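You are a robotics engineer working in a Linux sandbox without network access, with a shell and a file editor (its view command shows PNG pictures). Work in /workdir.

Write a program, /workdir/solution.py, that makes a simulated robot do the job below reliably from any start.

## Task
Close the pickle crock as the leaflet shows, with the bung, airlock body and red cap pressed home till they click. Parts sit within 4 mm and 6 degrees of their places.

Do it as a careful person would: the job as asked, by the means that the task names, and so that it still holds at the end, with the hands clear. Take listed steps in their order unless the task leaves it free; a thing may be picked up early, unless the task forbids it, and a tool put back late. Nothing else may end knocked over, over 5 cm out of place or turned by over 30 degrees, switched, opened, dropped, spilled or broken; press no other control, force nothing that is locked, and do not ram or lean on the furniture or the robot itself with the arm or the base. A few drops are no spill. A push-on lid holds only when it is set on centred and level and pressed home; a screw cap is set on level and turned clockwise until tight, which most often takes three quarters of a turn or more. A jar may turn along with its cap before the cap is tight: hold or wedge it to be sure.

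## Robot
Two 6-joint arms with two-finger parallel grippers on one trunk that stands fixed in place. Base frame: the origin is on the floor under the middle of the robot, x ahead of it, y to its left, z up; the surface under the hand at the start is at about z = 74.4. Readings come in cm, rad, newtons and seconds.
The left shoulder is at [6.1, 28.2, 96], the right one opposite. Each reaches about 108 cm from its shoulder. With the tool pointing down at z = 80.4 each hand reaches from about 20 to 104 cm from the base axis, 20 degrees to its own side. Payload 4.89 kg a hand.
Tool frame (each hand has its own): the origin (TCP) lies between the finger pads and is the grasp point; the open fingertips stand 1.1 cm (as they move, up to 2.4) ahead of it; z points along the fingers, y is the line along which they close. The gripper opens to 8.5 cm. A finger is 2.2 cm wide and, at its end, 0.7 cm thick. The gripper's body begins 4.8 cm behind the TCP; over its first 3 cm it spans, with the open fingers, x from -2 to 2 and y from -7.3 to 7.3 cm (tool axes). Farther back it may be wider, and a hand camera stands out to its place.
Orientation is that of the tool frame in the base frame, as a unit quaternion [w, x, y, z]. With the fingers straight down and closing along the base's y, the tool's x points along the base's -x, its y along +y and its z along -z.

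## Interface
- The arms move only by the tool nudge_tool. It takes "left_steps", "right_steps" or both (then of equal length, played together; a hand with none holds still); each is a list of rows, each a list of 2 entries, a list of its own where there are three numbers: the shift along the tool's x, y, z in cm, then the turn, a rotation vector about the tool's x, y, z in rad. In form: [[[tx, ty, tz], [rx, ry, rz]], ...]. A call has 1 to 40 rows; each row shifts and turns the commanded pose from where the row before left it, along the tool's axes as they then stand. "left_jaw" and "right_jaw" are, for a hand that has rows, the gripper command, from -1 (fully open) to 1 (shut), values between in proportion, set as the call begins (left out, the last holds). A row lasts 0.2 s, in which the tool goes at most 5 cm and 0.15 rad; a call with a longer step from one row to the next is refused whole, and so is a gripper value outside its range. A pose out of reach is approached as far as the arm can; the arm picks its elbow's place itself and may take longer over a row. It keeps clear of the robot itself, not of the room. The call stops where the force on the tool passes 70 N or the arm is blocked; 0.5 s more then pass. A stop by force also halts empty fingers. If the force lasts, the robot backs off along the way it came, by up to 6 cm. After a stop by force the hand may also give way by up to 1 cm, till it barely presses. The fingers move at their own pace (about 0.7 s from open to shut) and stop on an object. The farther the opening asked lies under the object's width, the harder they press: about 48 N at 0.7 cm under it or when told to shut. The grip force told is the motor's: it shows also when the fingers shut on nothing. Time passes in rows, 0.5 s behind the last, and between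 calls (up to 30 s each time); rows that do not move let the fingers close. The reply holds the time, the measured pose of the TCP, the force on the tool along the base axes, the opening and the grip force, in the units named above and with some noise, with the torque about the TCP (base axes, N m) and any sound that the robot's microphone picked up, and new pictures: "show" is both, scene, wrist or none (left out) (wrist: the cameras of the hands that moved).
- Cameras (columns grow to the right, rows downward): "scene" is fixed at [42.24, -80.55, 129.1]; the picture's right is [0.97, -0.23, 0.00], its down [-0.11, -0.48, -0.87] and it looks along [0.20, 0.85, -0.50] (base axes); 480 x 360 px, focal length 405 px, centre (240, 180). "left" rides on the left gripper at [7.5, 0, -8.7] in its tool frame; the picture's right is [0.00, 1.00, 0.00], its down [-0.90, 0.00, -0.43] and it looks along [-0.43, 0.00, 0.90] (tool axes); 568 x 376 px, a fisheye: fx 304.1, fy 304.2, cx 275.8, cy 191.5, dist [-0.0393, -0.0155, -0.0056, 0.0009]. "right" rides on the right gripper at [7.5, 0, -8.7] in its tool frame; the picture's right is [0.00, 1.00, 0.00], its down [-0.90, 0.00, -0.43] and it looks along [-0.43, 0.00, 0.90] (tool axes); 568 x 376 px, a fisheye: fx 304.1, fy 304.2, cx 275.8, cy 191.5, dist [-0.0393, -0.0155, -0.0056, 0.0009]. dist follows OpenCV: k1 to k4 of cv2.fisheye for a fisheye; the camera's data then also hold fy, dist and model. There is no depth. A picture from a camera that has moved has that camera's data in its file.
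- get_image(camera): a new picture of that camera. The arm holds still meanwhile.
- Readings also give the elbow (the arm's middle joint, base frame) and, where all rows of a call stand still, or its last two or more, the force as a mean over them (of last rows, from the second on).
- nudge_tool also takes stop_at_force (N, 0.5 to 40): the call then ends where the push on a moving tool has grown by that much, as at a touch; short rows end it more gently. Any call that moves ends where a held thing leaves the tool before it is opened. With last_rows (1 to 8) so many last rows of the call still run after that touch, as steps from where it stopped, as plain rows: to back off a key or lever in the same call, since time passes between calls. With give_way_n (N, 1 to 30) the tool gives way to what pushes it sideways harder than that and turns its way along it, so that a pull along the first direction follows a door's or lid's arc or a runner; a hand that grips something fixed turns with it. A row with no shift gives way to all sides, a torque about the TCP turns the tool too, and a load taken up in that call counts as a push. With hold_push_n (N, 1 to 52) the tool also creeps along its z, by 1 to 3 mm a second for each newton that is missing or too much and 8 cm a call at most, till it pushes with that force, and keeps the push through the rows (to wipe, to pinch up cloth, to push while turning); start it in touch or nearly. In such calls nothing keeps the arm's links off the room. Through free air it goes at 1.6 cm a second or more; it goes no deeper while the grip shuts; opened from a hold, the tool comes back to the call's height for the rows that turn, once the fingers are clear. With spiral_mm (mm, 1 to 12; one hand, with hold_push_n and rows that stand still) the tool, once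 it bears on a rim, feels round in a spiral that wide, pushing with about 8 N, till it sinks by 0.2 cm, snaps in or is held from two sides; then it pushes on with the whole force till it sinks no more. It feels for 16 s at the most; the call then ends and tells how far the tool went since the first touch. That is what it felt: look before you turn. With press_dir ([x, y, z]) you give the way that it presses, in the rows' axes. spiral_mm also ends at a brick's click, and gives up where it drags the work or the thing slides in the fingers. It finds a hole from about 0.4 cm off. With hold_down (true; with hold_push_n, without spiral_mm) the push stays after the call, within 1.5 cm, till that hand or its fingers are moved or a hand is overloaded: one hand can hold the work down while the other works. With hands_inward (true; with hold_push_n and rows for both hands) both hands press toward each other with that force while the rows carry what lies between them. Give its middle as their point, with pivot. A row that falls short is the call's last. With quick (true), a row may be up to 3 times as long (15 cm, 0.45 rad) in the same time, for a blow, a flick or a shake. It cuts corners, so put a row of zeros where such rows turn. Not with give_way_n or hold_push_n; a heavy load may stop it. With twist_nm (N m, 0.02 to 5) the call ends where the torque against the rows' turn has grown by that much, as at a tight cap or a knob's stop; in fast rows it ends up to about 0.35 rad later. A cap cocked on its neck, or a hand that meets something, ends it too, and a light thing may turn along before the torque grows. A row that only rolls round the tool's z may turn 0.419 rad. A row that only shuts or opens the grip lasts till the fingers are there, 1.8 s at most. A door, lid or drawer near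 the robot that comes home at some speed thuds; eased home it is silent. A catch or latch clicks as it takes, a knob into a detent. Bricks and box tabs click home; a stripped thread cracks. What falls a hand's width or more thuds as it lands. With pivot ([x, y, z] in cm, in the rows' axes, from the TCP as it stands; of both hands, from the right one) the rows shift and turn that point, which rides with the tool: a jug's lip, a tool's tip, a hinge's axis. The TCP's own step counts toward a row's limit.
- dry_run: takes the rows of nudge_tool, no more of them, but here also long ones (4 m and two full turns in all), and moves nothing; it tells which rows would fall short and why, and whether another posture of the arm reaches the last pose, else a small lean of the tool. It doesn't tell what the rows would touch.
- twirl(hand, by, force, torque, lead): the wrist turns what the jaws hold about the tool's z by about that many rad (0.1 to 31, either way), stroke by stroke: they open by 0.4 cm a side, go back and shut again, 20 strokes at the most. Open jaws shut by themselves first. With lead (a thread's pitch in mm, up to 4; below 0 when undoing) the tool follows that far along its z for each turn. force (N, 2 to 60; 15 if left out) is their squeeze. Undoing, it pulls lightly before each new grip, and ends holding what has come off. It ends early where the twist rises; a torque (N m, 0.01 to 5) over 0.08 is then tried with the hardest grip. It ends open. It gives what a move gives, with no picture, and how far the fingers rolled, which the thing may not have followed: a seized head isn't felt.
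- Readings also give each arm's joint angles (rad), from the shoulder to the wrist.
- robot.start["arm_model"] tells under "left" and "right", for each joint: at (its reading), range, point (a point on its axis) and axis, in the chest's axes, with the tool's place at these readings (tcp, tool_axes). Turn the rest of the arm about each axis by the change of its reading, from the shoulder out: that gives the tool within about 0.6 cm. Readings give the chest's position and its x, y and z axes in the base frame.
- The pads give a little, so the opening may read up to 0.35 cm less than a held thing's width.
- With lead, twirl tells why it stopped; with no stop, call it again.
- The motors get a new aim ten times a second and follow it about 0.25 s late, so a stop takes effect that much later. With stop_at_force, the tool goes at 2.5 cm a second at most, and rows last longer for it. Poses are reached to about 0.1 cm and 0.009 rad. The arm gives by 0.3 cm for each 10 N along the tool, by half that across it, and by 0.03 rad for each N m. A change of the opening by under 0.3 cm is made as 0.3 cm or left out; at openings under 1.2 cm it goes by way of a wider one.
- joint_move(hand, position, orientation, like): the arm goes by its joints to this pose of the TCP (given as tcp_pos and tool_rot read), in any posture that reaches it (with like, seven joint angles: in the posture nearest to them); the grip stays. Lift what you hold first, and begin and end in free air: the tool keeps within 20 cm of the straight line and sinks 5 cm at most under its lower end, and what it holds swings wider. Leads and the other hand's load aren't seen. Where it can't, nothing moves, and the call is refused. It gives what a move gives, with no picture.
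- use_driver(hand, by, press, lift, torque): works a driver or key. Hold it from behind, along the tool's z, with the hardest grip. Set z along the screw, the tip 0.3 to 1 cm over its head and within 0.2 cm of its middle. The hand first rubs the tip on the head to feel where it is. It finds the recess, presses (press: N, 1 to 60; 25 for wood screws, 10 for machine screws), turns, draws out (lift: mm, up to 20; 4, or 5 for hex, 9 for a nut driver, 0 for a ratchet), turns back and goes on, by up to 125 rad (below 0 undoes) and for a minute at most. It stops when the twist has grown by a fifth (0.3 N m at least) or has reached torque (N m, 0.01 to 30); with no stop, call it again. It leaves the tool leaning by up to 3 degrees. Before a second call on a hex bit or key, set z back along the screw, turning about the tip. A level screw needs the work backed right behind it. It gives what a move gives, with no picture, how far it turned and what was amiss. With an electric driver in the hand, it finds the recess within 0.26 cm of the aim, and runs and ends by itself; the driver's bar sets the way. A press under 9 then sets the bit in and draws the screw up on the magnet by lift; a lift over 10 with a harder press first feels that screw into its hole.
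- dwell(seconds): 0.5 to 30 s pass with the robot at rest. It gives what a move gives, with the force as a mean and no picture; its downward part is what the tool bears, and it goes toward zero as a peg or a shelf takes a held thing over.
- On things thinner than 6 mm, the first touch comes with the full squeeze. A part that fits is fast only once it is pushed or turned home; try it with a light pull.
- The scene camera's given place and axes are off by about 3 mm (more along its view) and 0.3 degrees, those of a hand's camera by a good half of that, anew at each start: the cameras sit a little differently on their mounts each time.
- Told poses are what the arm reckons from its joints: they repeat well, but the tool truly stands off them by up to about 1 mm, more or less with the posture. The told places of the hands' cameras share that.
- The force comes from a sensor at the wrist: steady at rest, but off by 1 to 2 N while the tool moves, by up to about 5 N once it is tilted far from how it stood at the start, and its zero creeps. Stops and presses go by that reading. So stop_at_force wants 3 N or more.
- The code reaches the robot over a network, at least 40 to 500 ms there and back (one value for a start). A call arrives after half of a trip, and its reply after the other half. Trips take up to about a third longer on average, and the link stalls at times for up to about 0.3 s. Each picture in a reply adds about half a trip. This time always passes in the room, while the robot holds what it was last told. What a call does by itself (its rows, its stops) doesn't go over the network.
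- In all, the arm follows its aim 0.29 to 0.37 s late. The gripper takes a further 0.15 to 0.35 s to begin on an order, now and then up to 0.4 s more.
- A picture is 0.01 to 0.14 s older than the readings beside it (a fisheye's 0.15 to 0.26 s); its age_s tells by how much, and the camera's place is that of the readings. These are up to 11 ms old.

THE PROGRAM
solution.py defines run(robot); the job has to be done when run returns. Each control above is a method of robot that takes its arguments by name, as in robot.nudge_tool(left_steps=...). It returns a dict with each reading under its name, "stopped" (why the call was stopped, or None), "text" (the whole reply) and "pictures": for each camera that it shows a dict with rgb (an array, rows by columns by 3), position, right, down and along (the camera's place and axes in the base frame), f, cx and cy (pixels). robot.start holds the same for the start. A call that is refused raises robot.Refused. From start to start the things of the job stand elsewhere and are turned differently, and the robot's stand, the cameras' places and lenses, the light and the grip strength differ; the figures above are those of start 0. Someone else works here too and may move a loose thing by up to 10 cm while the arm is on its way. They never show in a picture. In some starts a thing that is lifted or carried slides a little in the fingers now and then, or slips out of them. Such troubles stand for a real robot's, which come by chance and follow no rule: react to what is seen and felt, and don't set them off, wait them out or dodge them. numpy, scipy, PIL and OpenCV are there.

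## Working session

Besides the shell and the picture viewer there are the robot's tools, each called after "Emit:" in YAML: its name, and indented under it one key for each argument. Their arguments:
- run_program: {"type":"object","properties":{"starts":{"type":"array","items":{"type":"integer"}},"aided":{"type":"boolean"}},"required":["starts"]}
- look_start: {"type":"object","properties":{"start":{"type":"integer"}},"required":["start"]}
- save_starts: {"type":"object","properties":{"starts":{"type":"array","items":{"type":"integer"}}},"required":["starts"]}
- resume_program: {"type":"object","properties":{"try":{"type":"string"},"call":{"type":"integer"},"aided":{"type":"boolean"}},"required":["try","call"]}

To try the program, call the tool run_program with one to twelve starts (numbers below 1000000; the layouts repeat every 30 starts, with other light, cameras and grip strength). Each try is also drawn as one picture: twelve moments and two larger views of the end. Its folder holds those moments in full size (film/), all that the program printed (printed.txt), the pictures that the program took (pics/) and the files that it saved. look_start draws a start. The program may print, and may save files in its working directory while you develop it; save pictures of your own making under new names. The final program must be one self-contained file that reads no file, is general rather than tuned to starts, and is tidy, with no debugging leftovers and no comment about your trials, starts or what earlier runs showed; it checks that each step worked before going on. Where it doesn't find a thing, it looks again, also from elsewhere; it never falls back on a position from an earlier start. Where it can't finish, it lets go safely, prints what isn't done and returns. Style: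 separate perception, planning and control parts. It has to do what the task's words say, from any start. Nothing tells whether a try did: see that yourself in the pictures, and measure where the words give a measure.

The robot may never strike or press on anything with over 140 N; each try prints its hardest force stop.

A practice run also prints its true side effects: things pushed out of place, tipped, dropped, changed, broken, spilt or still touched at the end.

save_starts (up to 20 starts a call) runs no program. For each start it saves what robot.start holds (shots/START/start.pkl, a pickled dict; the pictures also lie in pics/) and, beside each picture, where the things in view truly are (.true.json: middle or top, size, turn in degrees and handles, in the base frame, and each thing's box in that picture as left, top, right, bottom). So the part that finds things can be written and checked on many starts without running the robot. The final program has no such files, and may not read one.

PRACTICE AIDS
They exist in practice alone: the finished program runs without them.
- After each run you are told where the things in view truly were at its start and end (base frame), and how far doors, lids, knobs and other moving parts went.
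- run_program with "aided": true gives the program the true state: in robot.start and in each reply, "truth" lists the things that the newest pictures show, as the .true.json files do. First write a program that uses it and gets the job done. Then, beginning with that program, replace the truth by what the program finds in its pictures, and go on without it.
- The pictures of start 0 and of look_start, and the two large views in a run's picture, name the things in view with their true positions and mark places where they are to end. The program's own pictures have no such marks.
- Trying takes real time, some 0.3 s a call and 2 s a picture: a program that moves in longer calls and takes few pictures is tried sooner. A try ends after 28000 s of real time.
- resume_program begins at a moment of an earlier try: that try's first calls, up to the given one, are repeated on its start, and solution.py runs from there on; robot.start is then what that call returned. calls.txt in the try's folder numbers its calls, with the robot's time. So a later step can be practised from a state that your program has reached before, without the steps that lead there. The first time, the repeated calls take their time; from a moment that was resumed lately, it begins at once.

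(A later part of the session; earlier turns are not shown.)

View /workdir/pics/m.png

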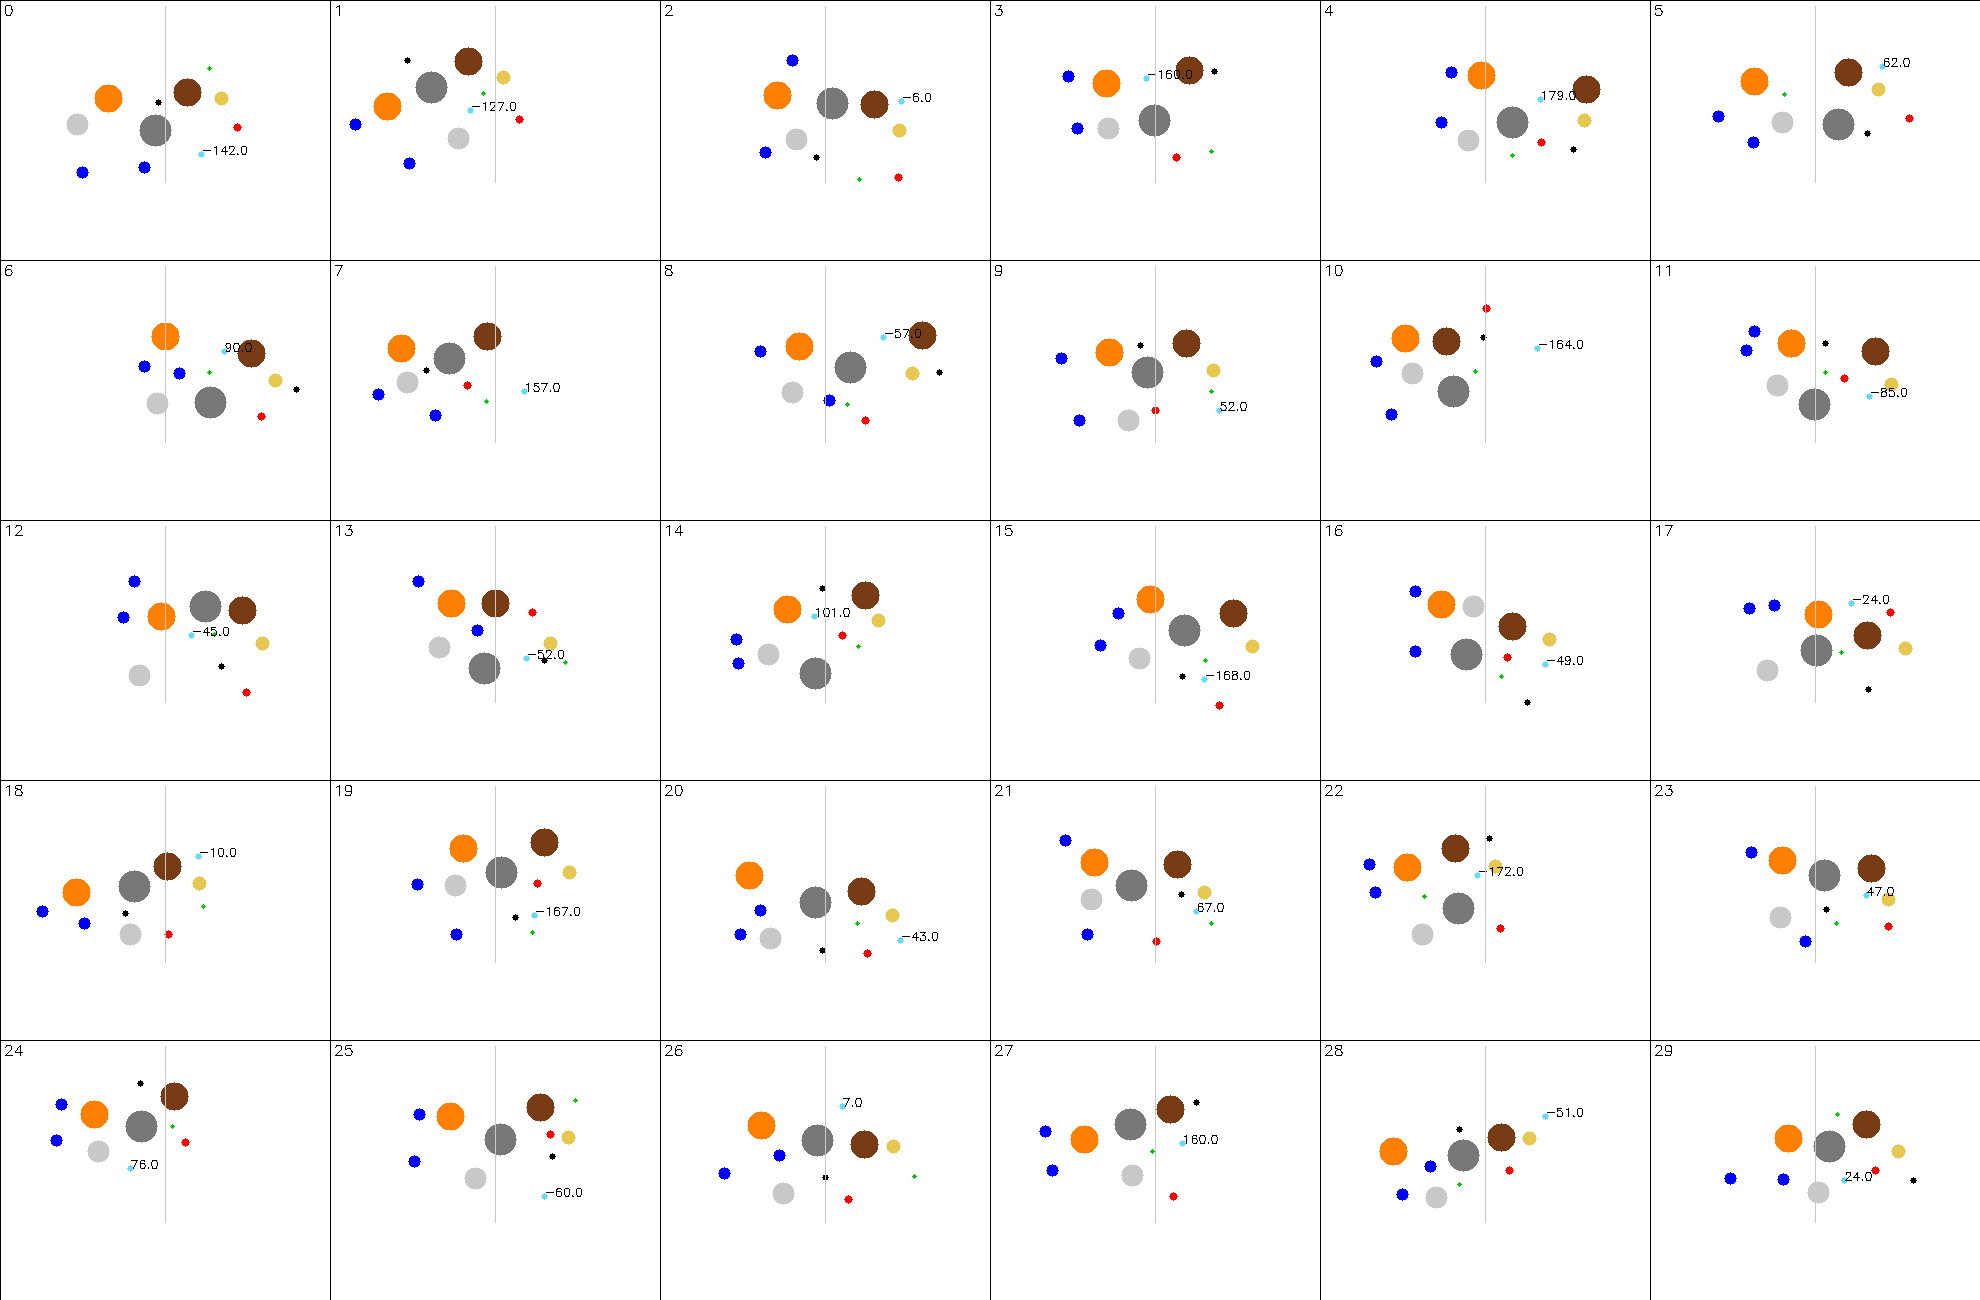

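```bash
cd /workdir; cat > dev/base.py <<'E'
import numpy as np, cv2, pickle, json
from scipy.spatial.transform import Rotation as Rot
DOWN=np.array([[-1,0,0],[0,1,0],[0,0,-1.]])
def Rz(a): return Rot.from_rotvec([0,0,a]).as_matrix()
def Ry(a): return Rot.from_rotvec([0,a,0]).as_matrix()
def Rx(a): return Rot.from_rotvec([a,0,0]).as_matrix()
def q2R(q): return Rot.from_quat([q[1],q[2],q[3],q[0]]).as_matrix()
CAMP=np.array([7.5,0,-8.7]); CAMA=np.array([-.43,0,.903])
class Arm:
    def __init__(s,robot,side):
        s.r=robot; s.side=side; s.upd(robot.start); s.cp=s.p.copy(); s.cR=s.R.copy()
    def upd(s,rep):
        s.rep=rep; k=s.side+'_'
        s.p=np.array(rep[k+'tcp_pos']); s.R=q2R(rep[k+'tool_rot']); s.F=np.array(rep[k+'force']); s.w=rep[k+'grip_width']; s.T=np.array(rep[k+'wrist_torque']); s.q=rep[k+'joint angles']
    def rows(s,p,R,step=4.5,turn=.14):
        p=np.array(p,float); rv=Rot.from_matrix(s.cR.T@R).as_rotvec()
        n=max(1,int(np.ceil(max(np.linalg.norm(p-s.cp)/step,np.linalg.norm(rv)/turn))))
        rows=[];Rc=s.cR
        for i in range(n):
            rows.append([(Rc.T@(p-s.cp)/n).tolist(),(rv/n).tolist()]); Rc=Rc@Rot.from_rotvec(rv/n).as_matrix()
        return rows
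    def call(s,rows,jaw=None,**kw):
        a={s.side+'_steps':rows}
        if jaw is not None: a[s.side+'_jaw']=float(np.clip(1-2*jaw/8.5,-1,1))
        rep=s.r.nudge_tool(**a,**kw); s.upd(rep)
        extra=[l for l in rep['text'].split('\n') if not l.startswith(('left_','right_','chest','time'))]
        print(s.side,'t',rep['time'],'p',s.p,'err',(s.p-s.cp).round(2),Rot.from_matrix(s.R@s.cR.T).as_rotvec().round(3),'F',s.F,'T',s.T,'w',s.w,rep[s.side+'_grip_force'],rep['stopped'],extra)
        return rep
    def go(s,p,R=None,step=4.5,turn=.14,sync=True,**kw):
        R=s.cR if R is None else R
        if sync: s.cp=s.p.copy(); s.cR=s.R.copy()
        rows=s.rows(p,R,step,turn); s.cp=np.array(p,float); s.cR=R
        while len(rows)>40:
            s.call(rows[:40],**{k:v for k,v in kw.items() if k!='show'}); rows=rows[40:]
        return s.call(rows,**kw)
    def still(s,n=1,**kw): return s.call([[[0,0,0],[0,0,0]]]*n,**kw)
    def view(s,target,dist,R):
        s.go(np.array(target)-R@(CAMA*dist+CAMP),R); return s.pic()
    def pic(s):
        return s.r.get_image(camera=s.side)
E
cat > dev/p1.py <<'E'
def run(robot):
    L=Arm(robot,'left');R=Arm(robot,'right')
    c=robot.start['pictures']['scene']
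    def bp(u,v,z):
        d=c['along']+c['right']*(u-c['cx'])/c['f']+c['down']*(v-c['cy'])/c['f']
        return c['position']+d*(z-c['position'][2])/d[2]
    a,b=bp(285,138,74.4),bp(372,193,74.4); print(a,b)
    m=(a+b)/2+[6,0,13]
    yaw=np.arctan2((a-b)[1],(a-b)[0])-np.pi/2
    Rv=Rz(yaw)@Ry(-.65)@DOWN
    R.go([50,-35,110])
    rep=L.view(m,30,Rv); print(rep.keys(), rep['text'])
    for dy in (11,0,-11):
        for dz in (5,-3):
            L.view(m+Rz(yaw)@[dz*.5,dy,dz],21,Rv)
    print(L.rep['text'])
    print(robot.dry_run(left_steps=[[[0,0,-5],[0,0,0]],[[0,0,100],[0,0,0]]]))
E
cat dev/base.py dev/p1.py > solution.py
```

```text
(no output)
```

Emit:
run_program:
  starts: [0]
  aided: true

```text
start 0: the program ran to its end; ended at 15 s after 16 calls; force stops 0; side effects: none; picture: runs/003_start0/film.png
truly, at the start (base frame, cm): pickle crock middle [63.6, 4.4, 81.7], turned 102.0 degrees; brine plate middle [66.0, 39.9, 76.9], turned -27.0 degrees; crock weight middle [46.6, 9.5, 75.3], turned -165.0 degrees; crock weight middle [44.4, 37.7, 75.3], turned 55.0 degrees; crock gasket middle [77.9, 25.5, 74.9], turned -81.0 degrees; crock lid middle [80.6, -10.4, 75.9], turned 19.0 degrees; airlock float middle [91.5, -20.3, 76.0], turned 44.0 degrees; rubber bung middle [76.2, 2.9, 75.7], turned 62.0 degrees; airlock body middle [52.7, -16.5, 76.2], turned -142.0 degrees; airlock cap middle [64.7, -33.0, 75.1], turned 16.0 degrees; airlock holder middle [77.9, -25.9, 75.6], turned -79.0 degrees
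truly, at the end (base frame, cm): pickle crock middle [63.6, 4.4, 81.7], turned 102.0 degrees; brine plate middle [66.0, 39.9, 76.9], turned -27.0 degrees; crock weight middle [46.6, 9.5, 75.3], turned -165.0 degrees; crock weight middle [44.4, 37.7, 75.3], turned 55.0 degrees; crock gasket middle [77.9, 25.5, 74.9], turned -81.0 degrees; crock lid middle [80.6, -10.4, 75.9], turned 19.0 degrees; airlock float middle [91.5, -20.3, 76.0], turned 44.0 degrees; rubber bung middle [76.2, 2.9, 75.7], turned 62.0 degrees; airlock body middle [52.7, -16.5, 76.2], turned -142.0 degrees; airlock cap middle [64.7, -33.0, 75.1], turned 16.0 degrees; crock leaflet middle [98.8, 21.1, 87.7], turned -78.0 degrees; airlock holder middle [77.9, -25.9, 75.6], turned -79.0 degrees
lbow: [38.79, 28.68, 119.49]
right_tcp_pos: [49.99, -34.99, 109.99]
right_tool_rot: [0.0, 0.0, 1.0, 0.0]
right_force: [0.1, 0.5, -0.2]
right_wrist_torque: [-0.08, 0.04, -0.02]
right_grip_width: 8.51
right_grip_force: 0.1
right_joint angles: [-0.148, -0.154, 0.0, 1.822, 1.667, 1.571, -0.148]
right_elbow: [-0.28, -40.3, 137.99]
left joints allow a turn about the tool's z of: [3.491, -2.443]
chest position: [-0.0, 0.0, 96.0]
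chest axes: [[1.0, 0.0, 0.0], [0.0, 1.0, 0.0], [0.0, 0.0, 1.0]]
{'stopped': None, 'text': 'left hand would fall short: row 2 (row 2: joint 3 at its end (1 is at the shoulder); short by 74.1 cm and 0.0 rad; no clear posture reaches the last pose from here)', 'left hand would fall short': 'row 2 (row 2: joint 3 at its end (1 is at the shoulder); short by 74.1 cm and 0.0 rad; no clear posture reaches the last pose from here)', 'truth': [{'name': 'pickle crock', 'centre': [63.6, 4.4, 81.7], 'size': [14.8, 14.8, 14.6], 'yaw': 102.0, 'tilt': 0, 'foot_top_z': [74.4, 89.0]}, {'name': 'brine plate', 'centre': [66.0, 39.9, 76.9], 'size': [10.5, 10.5, 5.0], 'yaw': -27.0, 'tilt': 0, 'foot_top_z': [74.4, 79.4]}, {'name': 'crock weight', 'centre': [46.6, 9.5, 75.3], 'size': [5.8, 5.8, 1.7], 'yaw': -165.0, 'tilt': 0, 'foot_top_z': [74.4, 76.1]}, {'name': 'crock weight', 'centre': [44.4, 37.7, 75.3], 'size': [5.8, 5.8, 1.7], 'yaw': 55.0, 'tilt': 0, 'foot_top_z': [74.4, 76.1]}, {'name': 'crock gasket', 'centre': [77.9, 25.5, 74.9], 'size': [13.4, 13.4, 0.9], 'yaw': -81.0, 'tilt': 0, 'foot_top_z': [74.4, 75.3]}, {'name': 'crock lid', 'centre': [80.6, -10.4, 75.9], 'size': [13.4, 13.4, 2.9], 'yaw': 19.0, 'tilt': 0, 'foot_top_z': [74.4, 77.3]}, {'name': 'airlock float', 'centre': [91.5, -20.3, 76.0], 'size': [2.2, 2.2, 3.2], 'yaw': 44.0, 'tilt': 0, 'foot_top_z': [74.4, 77.6]}, {'name': 'rubber bung', 'centre': [76.2, 2.9, 75.7], 'size': [3.4, 3.4, 2.5], 'yaw': 62.0, 'tilt': 0, 'foot_top_z': [74.4, 76.9]}, {'name': 'airlock body', 'centre': [52.7, -16.5, 76.2], 'size': [3.5, 3.5, 7.2], 'yaw': -142.0, 'tilt': 90, 'foot_top_z': [74.1, 78.3]}, {'name': 'airlock cap', 'centre': [64.7, -33.0, 75.1], 'size': [4.3, 4.3, 1.4], 'yaw': 16.0, 'tilt': 0, 'foot_top_z': [74.4, 75.8]}, {'name': 'crock leaflet',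 'centre': [98.8, 21.1, 87.7], 'size': [42.0, 19.3, 26.5], 'yaw': -78.0, 'tilt': 0, 'foot_top_z': [74.4, 101.0]}, {'name': 'airlock holder', 'centre': [77.9, -25.9, 75.6], 'size': [7.0, 7.0, 2.4], 'yaw': -79.0, 'tilt': 0, 'foot_top_z': [74.4, 76.8]}], 'pictures': {}}
```

```bash
cd /workdir; ls -R runs/003_start0 | head -60; head -c 3500 runs/003_start0/printed.txt; cat runs/003_start0/calls.txt | cut -c1-200; cat > dev/mont.py <<'E'
import sys,cv2,numpy as np
def mont(ims,cols,out='/workdir/pics/m.png',scale=1):
    ims=[cv2.imread(i) if isinstance(i,str) else i for i in ims]
    if scale!=1: ims=[cv2.resize(i,None,fx=scale,fy=scale,interpolation=cv2.INTER_CUBIC if scale>1 else cv2.INTER_AREA) for i in ims]
    h=max(i.shape[0] for i in ims);w=max(i.shape[1] for i in ims)
    W=np.zeros((h*((len(ims)+cols-1)//cols),w*cols,3),np.uint8)
    for k,i in enumerate(ims): W[h*(k//cols):h*(k//cols)+i.shape[0],w*(k%cols):w*(k%cols)+i.shape[1]]=i
    cv2.imwrite(out,W)
if __name__=='__main__': mont(sys.argv[3:],int(sys.argv[1]),scale=float(sys.argv[2]))
E
python3 dev/mont.py 3 1.15 $(ls runs/003_start0/pics/*left.png | tail -6 | awk '{a[NR]=$0}END{print a[1],a[3],a[5],a[2],a[4],a[6]}')
```

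```text
runs/003_start0:
calls.txt
film
film.png
pics
printed.txt
solution.py

runs/003_start0/film:
00_0s.png
01_0s.png
02_6s.png
03_6s.png
04_6s.png
05_6s.png
06_11s.png
07_11s.png
08_11s.png
09_11s.png
10_15s.png
11_15s.png

runs/003_start0/pics:
000_left.json
000_left.png
000_right.json
000_right.png
000_scene.json
000_scene.png
003_left.json
003_left.png
006_left.json
006_left.png
008_left.json
008_left.png
010_left.json
010_left.png
012_left.json
012_left.png
015_left.json
015_left.png
017_left.json
017_left.png
[84.97769063 36.78444297 74.4       ] [95.61569793 -1.60024084 74.4       ]
right t 1.6 p [ 50.03 -34.95 109.99] err [ 0.03  0.05 -0.01] [0.004 0.    0.   ] F [ 0.4  0.4 -0.2] T [-0.08  0.08  0.  ] w 8.51 0.0 None ["right joints allow a turn about the tool's z of: [3.142, -2.793]"]
left t 4.2 p [81.45 13.45 98.75] err [ 0.02 -0.02 -0.02] [-0.001  0.003  0.001] F [-1.9 -0.1  1.1] T [-0.01 -0.13  0.  ] w 8.51 0.1 None ["left joints allow a turn about the tool's z of: [3.491, -2.443]"]
dict_keys(['stopped', 'text', 'taken', 'truth', 'pictures']) taken
left t 6.1 p [88.62 26.92 99.63] err [ 0.01  0.04 -0.01] [-0.001  0.005  0.   ] F [-1.6 -1.   0.3] T [ 0.13 -0.17  0.09] w 8.51 0.1 None ["left joints allow a turn about the tool's z of: [3.316, -2.618]"]
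left t 7.6 p [84.79 25.78 91.64] err [ 0.04 -0.03 -0.  ] [-0.001 -0.008 -0.   ] F [-1.4 -0.1  1.3] T [-0.01 -0.05  0.02] w 8.51 0.1 None ["left joints allow a turn about the tool's z of: [3.316, -2.618]"]
left t 9.6 p [91.48 16.28 99.61] err [-0.07  0.   -0.03] [ 0.001 -0.001  0.005] F [-0.7  0.3  1.1] T [-0.05  0.01 -0.01] w 8.51 0.2 None ["left joints allow a turn about the tool's z of: [3.316, -2.618]"]
left t 11.0 p [87.76 15.24 91.72] err [0.07 0.03 0.08] [-0.    -0.003 -0.004] F [-0.5 -0.8  1. ] T [0.09 0.02 0.11] w 8.51 0.0 None ["left joints allow a turn about the tool's z of: [3.491, -2.618]"]
left t 12.9 p [94.49  5.66 99.55] err [ 0.01 -0.02 -0.09] [ 0.001  0.005 -0.005] F [-0.6 -0.2  1.2] T [0.   0.01 0.05] w 8.51 0.1 None ["left joints allow a turn about the tool's z of: [3.491, -2.443]"]
left t 14.4 p [90.67  4.59 91.65] err [ 0.04 -0.02  0.01] [-0.001  0.001  0.002] F [-0.9 -0.5  0.9] T [ 0.05 -0.03  0.06] w 8.51 0.0 None ["left joints allow a turn about the tool's z of: [3.491, -2.443]"]
time: 14.4
left_tcp_pos: [90.67, 4.59, 91.65]
left_tool_rot: [0.316, -0.129, 0.939, 0.043]
left_force: [-0.9, -0.5, 0.9]
left_wrist_torque: [0.05, -0.03, 0.06]
left_grip_width: 8.51
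left_grip_force: 0.0
left_joint angles: [0.367, 0.986, 0.0, 0.942, 2.477, 1.941, 0.536]
left_elbow: [38.79, 28.68, 119.49]
right_tcp_pos: [49.99, -34.99, 109.99]
right_tool_rot: [0.0, 0.0, 1.0, 0.0]
right_force: [0.1, 0.5, -0.2]
right_wrist_torque: [-0.08, 0.04, -0.02]
right_grip_width: 8.51
right_grip_force: 0.1
right_joint angles: [-0.148, -0.154, 0.0, 1.822, 1.667, 1.571, -0.148]
right_elbow: [-0.28, -40.3, 137.99]
left joints allow a turn about the tool's z of: [3.491, -2.443]
chest position: [-0.0, 0.0, 96.0]
chest axes: [[1.0, 0.0, 0.0], [0.0, 1.0, 0.0], [0.0, 0.0, 1.0]]
{'stopped': None, 'text': 'left hand would fall short: row 2 (row 2: joint 3 at its end (1 is at the shoulder); short by 74.1 cm and 0.0 rad; no clear posture reaches the last pose from here)', 'left hand would fall short': 'row 2 (row 2: joint 3 at its end (1 is at the shoulder); short by 74.1 cm and 0.0 rad; no clear posture reaches the last pose from here)', 'truth': [{'name': 'pickle crock', 'centre': [63.6, 4.4, 81.7], 'size': [14.8, 14.8, 14.6], 'yaw': 102.0, 'tilt': 0, 'foot_top_z': [74.4, 89.0]}, {'name': 'brine plate', 'centre': [66.0, 39.9, 76.9], 'size': [10.5, 10.5, 5.0], 'yaw': -27.0, 'tilt': 0, 'foot_top_z': [74.4, 79.4]}, {'name': 'crock weight', 'centre': [46.6, 9.5, 75.3], 'size': [5.8, 5.8, 1.7], 'yaw': -165.0, 'tilt': 0, 'foot_top_z': [74.4, 76.1]}, {'name': 'crock weight', 'centre': [44.4, 37.7, 75.3], 'size': [5.8, 5.8, 1.7], 'yaw': 55.0, 'tilt': 0, 'foot_top_z': [74.4, 76.1]}, {'name': 'crock gasket', 'centre': [77.9, 21 1.6 s nudge_tool
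2 4.2 s nudge_tool
3 4.4 s get_image
4 6.1 s nudge_tool
5 6.3 s get_image
6 7.6 s nudge_tool
7 7.8 s get_image
8 9.6 s nudge_tool
9 9.7 s get_image
10 11.0 s nudge_tool
11 11.2 s get_image
12 12.9 s nudge_tool
13 13.1 s get_image
14 14.4 s nudge_tool
15 14.6 s get_image
16 14.8 s dry_run
```

View /workdir/pics/m.png

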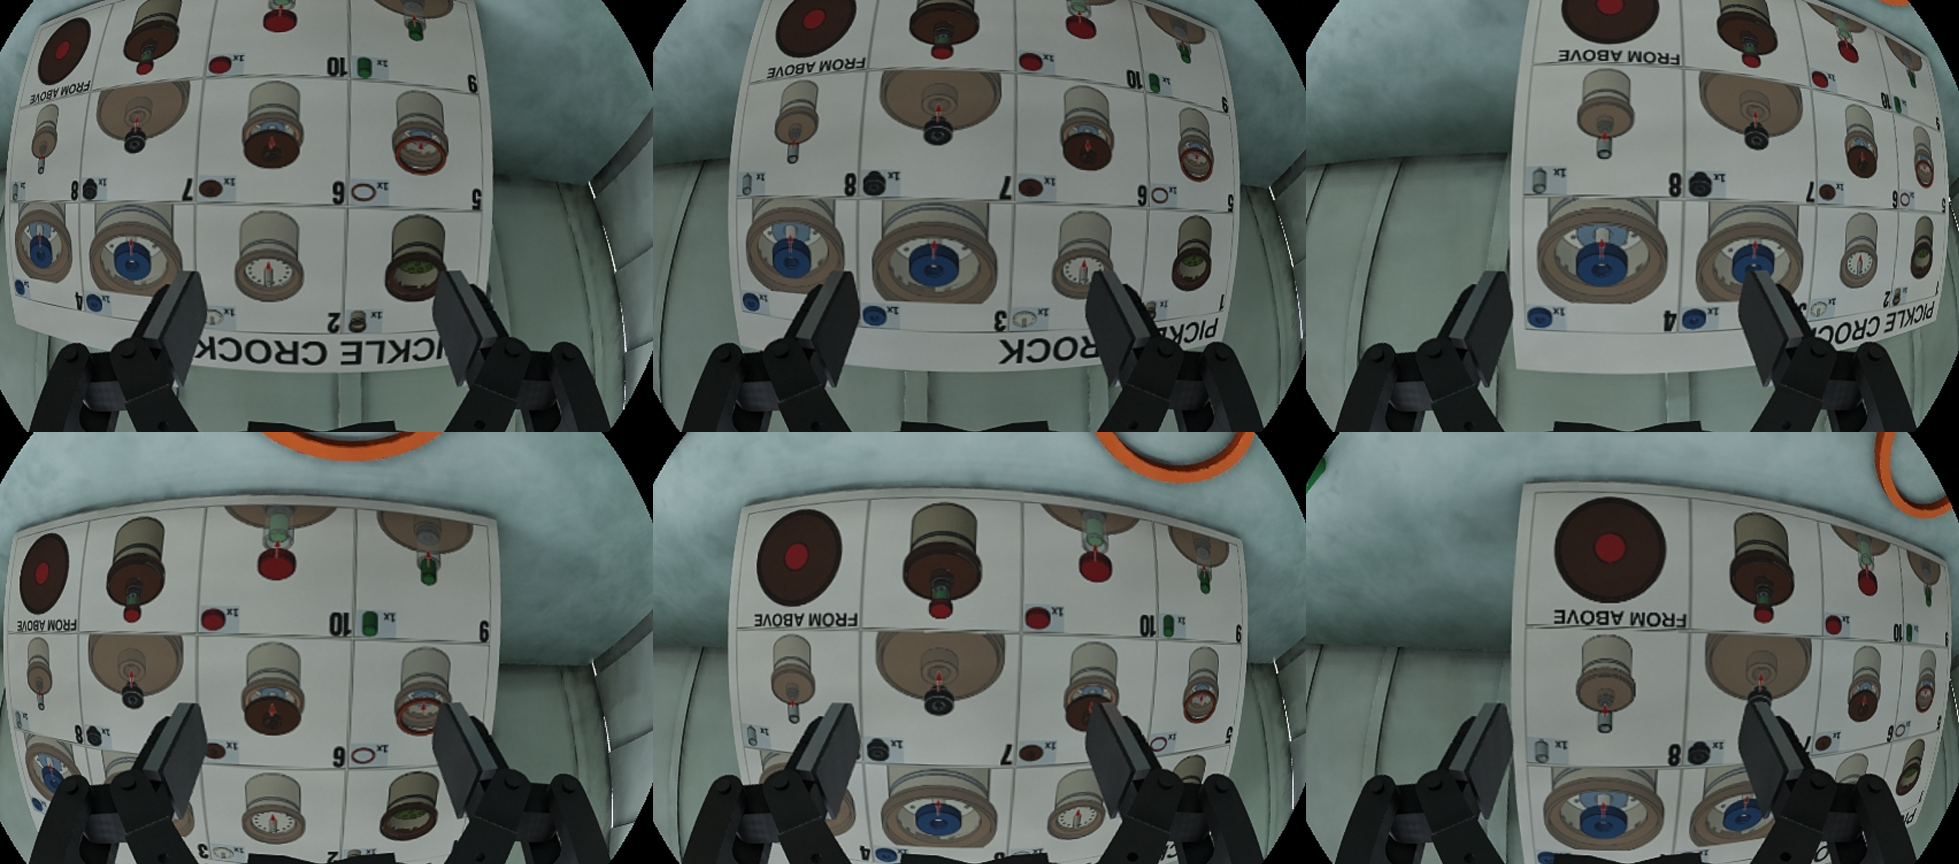

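```bash
cd /workdir; python3 -c "
import sys;sys.path.insert(0,'dev')
from mont import *
a=cv2.imread('runs/003_start0/pics/010_left.png')[::-1,::-1][70:,40:520];b=cv2.imread('runs/003_start0/pics/012_left.png')[::-1,::-1][60:340,40:520]
mont([a,b],1,scale=2.6)"
cat > dev/p2.py <<'E'
def run(robot):
    L=Arm(robot,'left');R=Arm(robot,'right')
    T={t['name']:np.array(t['centre']) for t in robot.start['truth']}
    out={}
    def v(A,name,dz,dist,tilt,yaw=0):
        Rv=Rz(yaw)@Ry(-tilt)@DOWN
        p=T[name]+[0,0,dz]-Rv@(np.array([-.3,0,.954])*dist+CAMP)
        if np.linalg.norm((p-A.p)[:2])>9:
            A.go([*A.p[:2],max(A.p[2],96)]); A.go([*p[:2],max(p[2],96)],Rv)
        A.go(p,Rv); A.still(1)
        out.setdefault(name,[]).append(A.pic()['pictures'][A.side])
    for n in ['brine plate','crock weight','crock gasket']:
        v(L,n,0,19,-.3); v(L,n,0,18 if n!='crock gasket' else 20,.55,.6 if n=='crock gasket' else 0)
    v(L,'pickle crock',7,18,-.3); v(L,'pickle crock',7,18,0.0);v(L,'pickle crock',7,20,.5)
    L.go([50,35,105],DOWN)
    for n,y in [('airlock body',0),('airlock cap',0),('airlock holder',0),('airlock float',0),('crock lid',0),('rubber bung',1.3)]:
        v(R,n,0,16,-.3,y); v(R,n,0,17,.55,y)
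    v(R,'airlock body',0,17,.6,.67);v(R,'airlock body',0,17,.6,2.2);v(R,'airlock body',0,17,.3,-.9)
    pickle.dump(out,open('views.pkl','wb'))
E
cat dev/base.py dev/p2.py > solution.py
```

```text
(no output)
```

View /workdir/pics/m.png

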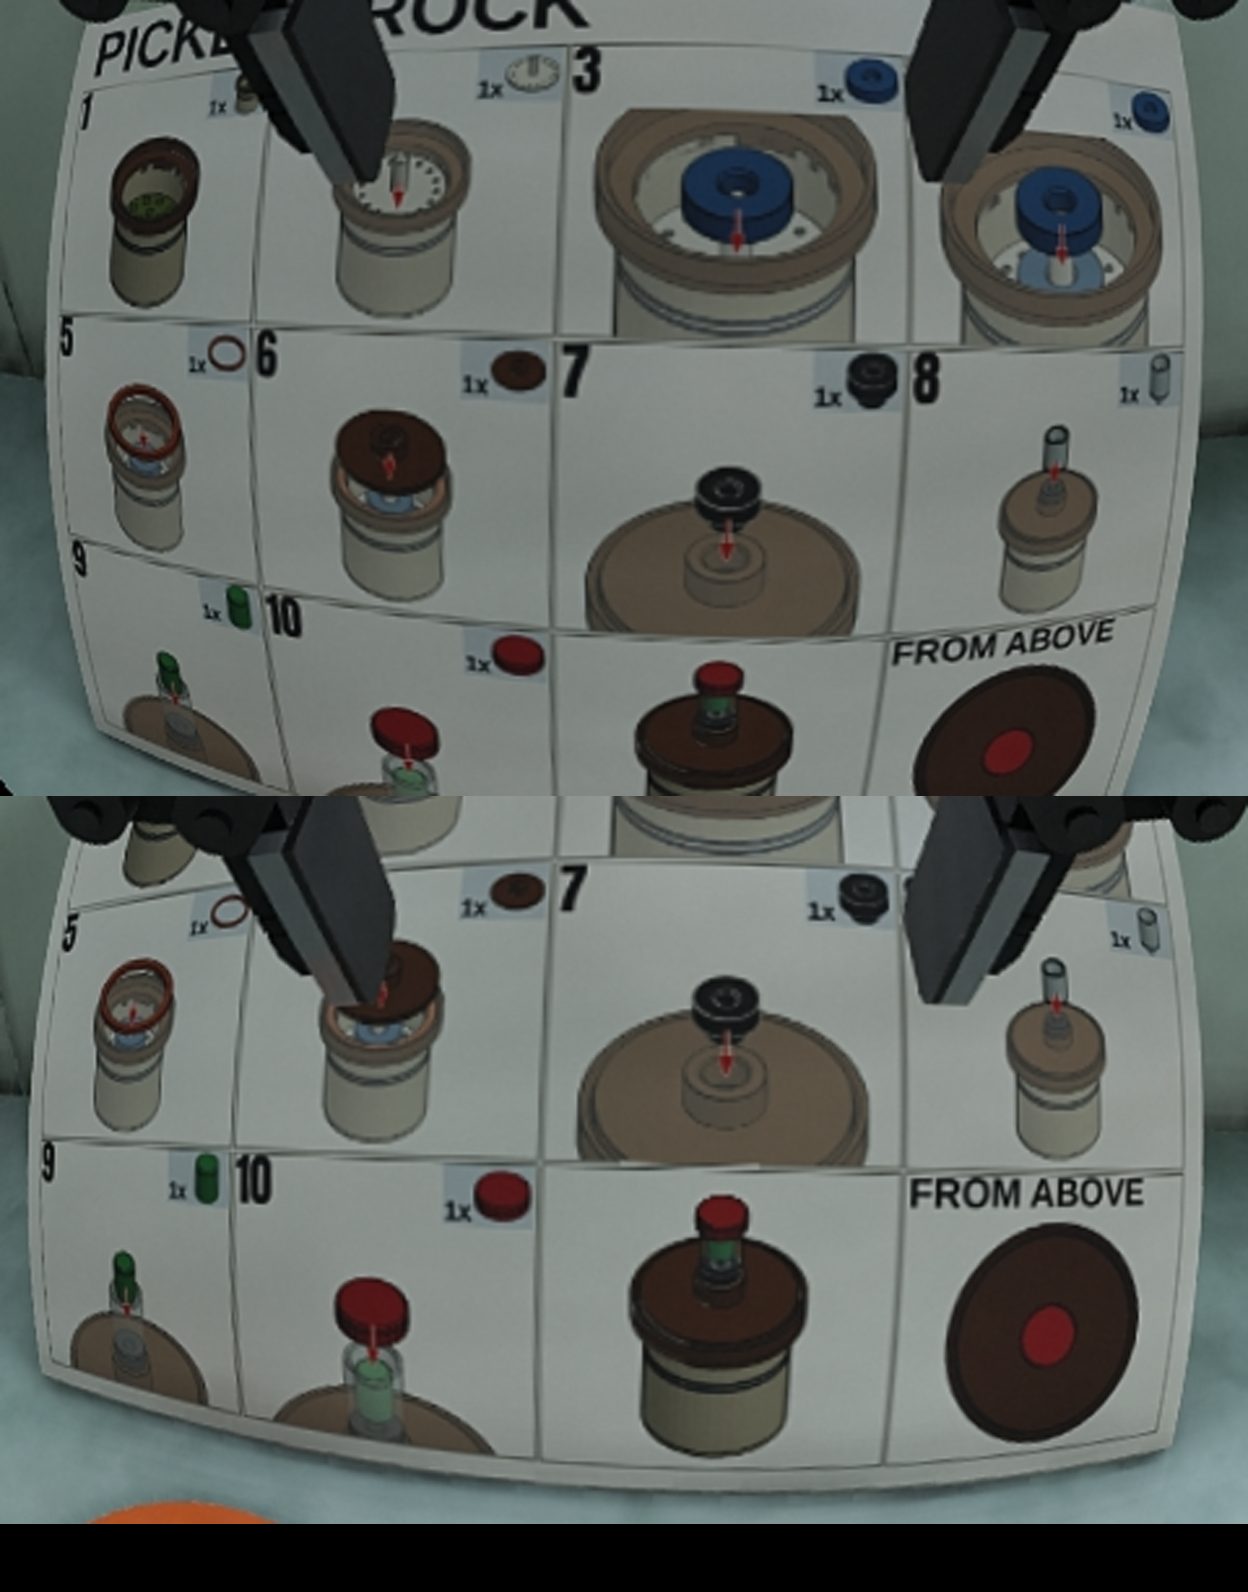

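Emit:
run_program:
  starts: [0]
  aided: true

```text
start 0: the program ran to its end; ended at 120 s after 93 calls; force stops 0; side effects: none; picture: runs/004_start0/film.png
truly, at the start (base frame, cm): pickle crock middle [63.6, 4.4, 81.7], turned 102.0 degrees; brine plate middle [66.0, 39.9, 76.9], turned -27.0 degrees; crock weight middle [46.6, 9.5, 75.3], turned -165.0 degrees; crock weight middle [44.4, 37.7, 75.3], turned 55.0 degrees; crock gasket middle [77.9, 25.5, 74.9], turned -81.0 degrees; crock lid middle [80.6, -10.4, 75.9], turned 19.0 degrees; airlock float middle [91.5, -20.3, 76.0], turned 44.0 degrees; rubber bung middle [76.2, 2.9, 75.7], turned 62.0 degrees; airlock body middle [52.7, -16.5, 76.2], turned -142.0 degrees; airlock cap middle [64.7, -33.0, 75.1], turned 16.0 degrees; airlock holder middle [77.9, -25.9, 75.6], turned -79.0 degrees
truly, at the end (base frame, cm): pickle crock middle [60.7, 1.1, 81.7], turned 77.0 degrees; brine plate middle [66.0, 39.9, 76.9], turned -27.0 degrees; crock weight middle [46.6, 9.5, 75.3], turned -165.0 degrees; crock gasket middle [77.9, 25.5, 74.9], turned -81.0 degrees; crock lid middle [80.6, -10.4, 75.9], turned 19.0 degrees; airlock float middle [91.5, -20.3, 76.0], turned 44.0 degrees; rubber bung middle [76.2, 2.9, 75.7], turned 62.0 degrees; airlock body middle [52.7, -16.5, 76.2], turned -142.0 degrees; airlock cap middle [64.7, -33.0, 75.1], turned 16.0 degrees; airlock holder middle [77.9, -25.9, 75.6], turned -79.0 degrees
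ht hand out of reach, approached as far as the arm can: row 4 (row 4: joint 3 at its end (1 is at the shoulder); short by 1.3 cm and 0.017 rad)', "right joints allow a turn about the tool's z of: [3.665, -2.269]"]
right t 99.0 p [77.18  6.91 82.37] err [-0.23 -0.34  1.2 ] [ 0.01  -0.014 -0.009] F [-0.7 -0.2  0.2] T [ 0.01 -0.11  0.06] w 8.51 0.2 None ["right joints allow a turn about the tool's z of: [3.665, -2.269]"]
right t 101.4 p [75.91  1.01 83.57] err [ 0.21 -0.08  0.21] [-0.002  0.011 -0.008] F [7.8 0.9 2.9] T [0.06 0.59 0.01] w 8.48 0.1 None ["right joints allow a turn about the tool's z of: [4.014, -2.094]"]
right t 102.5 p [75.91  1.03 83.58] err [ 0.21 -0.06  0.22] [-0.     0.012 -0.006] F [6.9 0.7 2.9] T [0.   0.53 0.05] w 8.48 0.1 None ["right joints allow a turn about the tool's z of: [4.014, -2.094]"]
right t 104.2 p [75.56  1.05 95.74] err [-0.35  0.02 -0.26] [ 0.002 -0.012  0.002] F [ 0.4 -0.2 -0.2] T [0.11 0.08 0.03] w 8.51 0.1 None ["right joints allow a turn about the tool's z of: [4.014, -2.094]"]
right t 106.4 p [ 50.98 -17.91  96.04] err [ 0.05 -0.    0.04] [0.001 0.    0.002] F [ 0.4 -1.1  0. ] T [0.19 0.1  0.05] w 8.51 0.0 None ["right joints allow a turn about the tool's z of: [3.491, -2.443]"]
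right t 107.9 p [ 50.98 -17.95  83.81] err [ 0.05 -0.04  0.05] [-0.     0.002  0.004] F [ 0.3 -0.4  0.3] T [0.09 0.09 0.02] w 8.51 0.0 None ["right joints allow a turn about the tool's z of: [3.491, -2.443]"]
right t 108.9 p [ 50.97 -17.96  83.81] err [ 0.04 -0.05  0.05] [0.    0.002 0.002] F [ 0.  -0.3  0.3] T [0.09 0.06 0.02] w 8.51 0.0 None ["right joints allow a turn about the tool's z of: [3.491, -2.443]"]
right t 112.2 p [ 54.04 -18.31  83.73] err [ 0.01  0.02 -0.03] [ 0.003 -0.001 -0.005] F [0.  0.6 0.3] T [-0.05 -0.03  0.05] w 8.51 0.0 None ["right joints allow a turn about the tool's z of: [5.236, -0.698]"]
right t 113.2 p [ 54.04 -18.3   83.72] err [ 0.01  0.03 -0.04] [ 0.004 -0.002 -0.007] F [-0.1  0.5  0.5] T [-0.07 -0.05  0.05] w 8.51 0.0 None ["right joints allow a turn about the tool's z of: [5.236, -0.698]"]
right t 119.0 p [ 52.69 -16.57  84.12] err [-0.05 -0.01  0.03] [-0.005 -0.001  0.002] F [-0.7  0.  -0.4] T [-0.03 -0.05  0.01] w 8.51 0.1 None ["right joints allow a turn about the tool's z of: [1.745, -4.189]"]
right t 120.0 p [ 52.71 -16.58  84.12] err [-0.03 -0.02  0.03] [-0.005 -0.     0.004] F [-0.7 -0.2 -0.2] T [ 0.   -0.07  0.02] w 8.51 0.1 None ["right joints allow a turn about the tool's z of: [1.745, -4.189]"]
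```

```bash
cd /workdir; ls runs/004_start0; python3 -c "
import sys,pickle;sys.path.insert(0,'dev')
from mont import *
v=pickle.load(open('runs/004_start0/views.pkl','rb'))
mont([p['rgb'][:,:,::-1].copy() for n in ['brine plate','crock weight','crock gasket','pickle crock'] for p in v[n]],3)
mont([p['rgb'][90:,130:430,::-1].copy() for n in ['airlock body','airlock cap','airlock holder','airlock float','crock lid','rubber bung'] for p in v[n]],5,'/workdir/pics/m2.png',1.3)
"
```

```text
calls.txt
film
film.png
pics
printed.txt
solution.py
views.pkl
```

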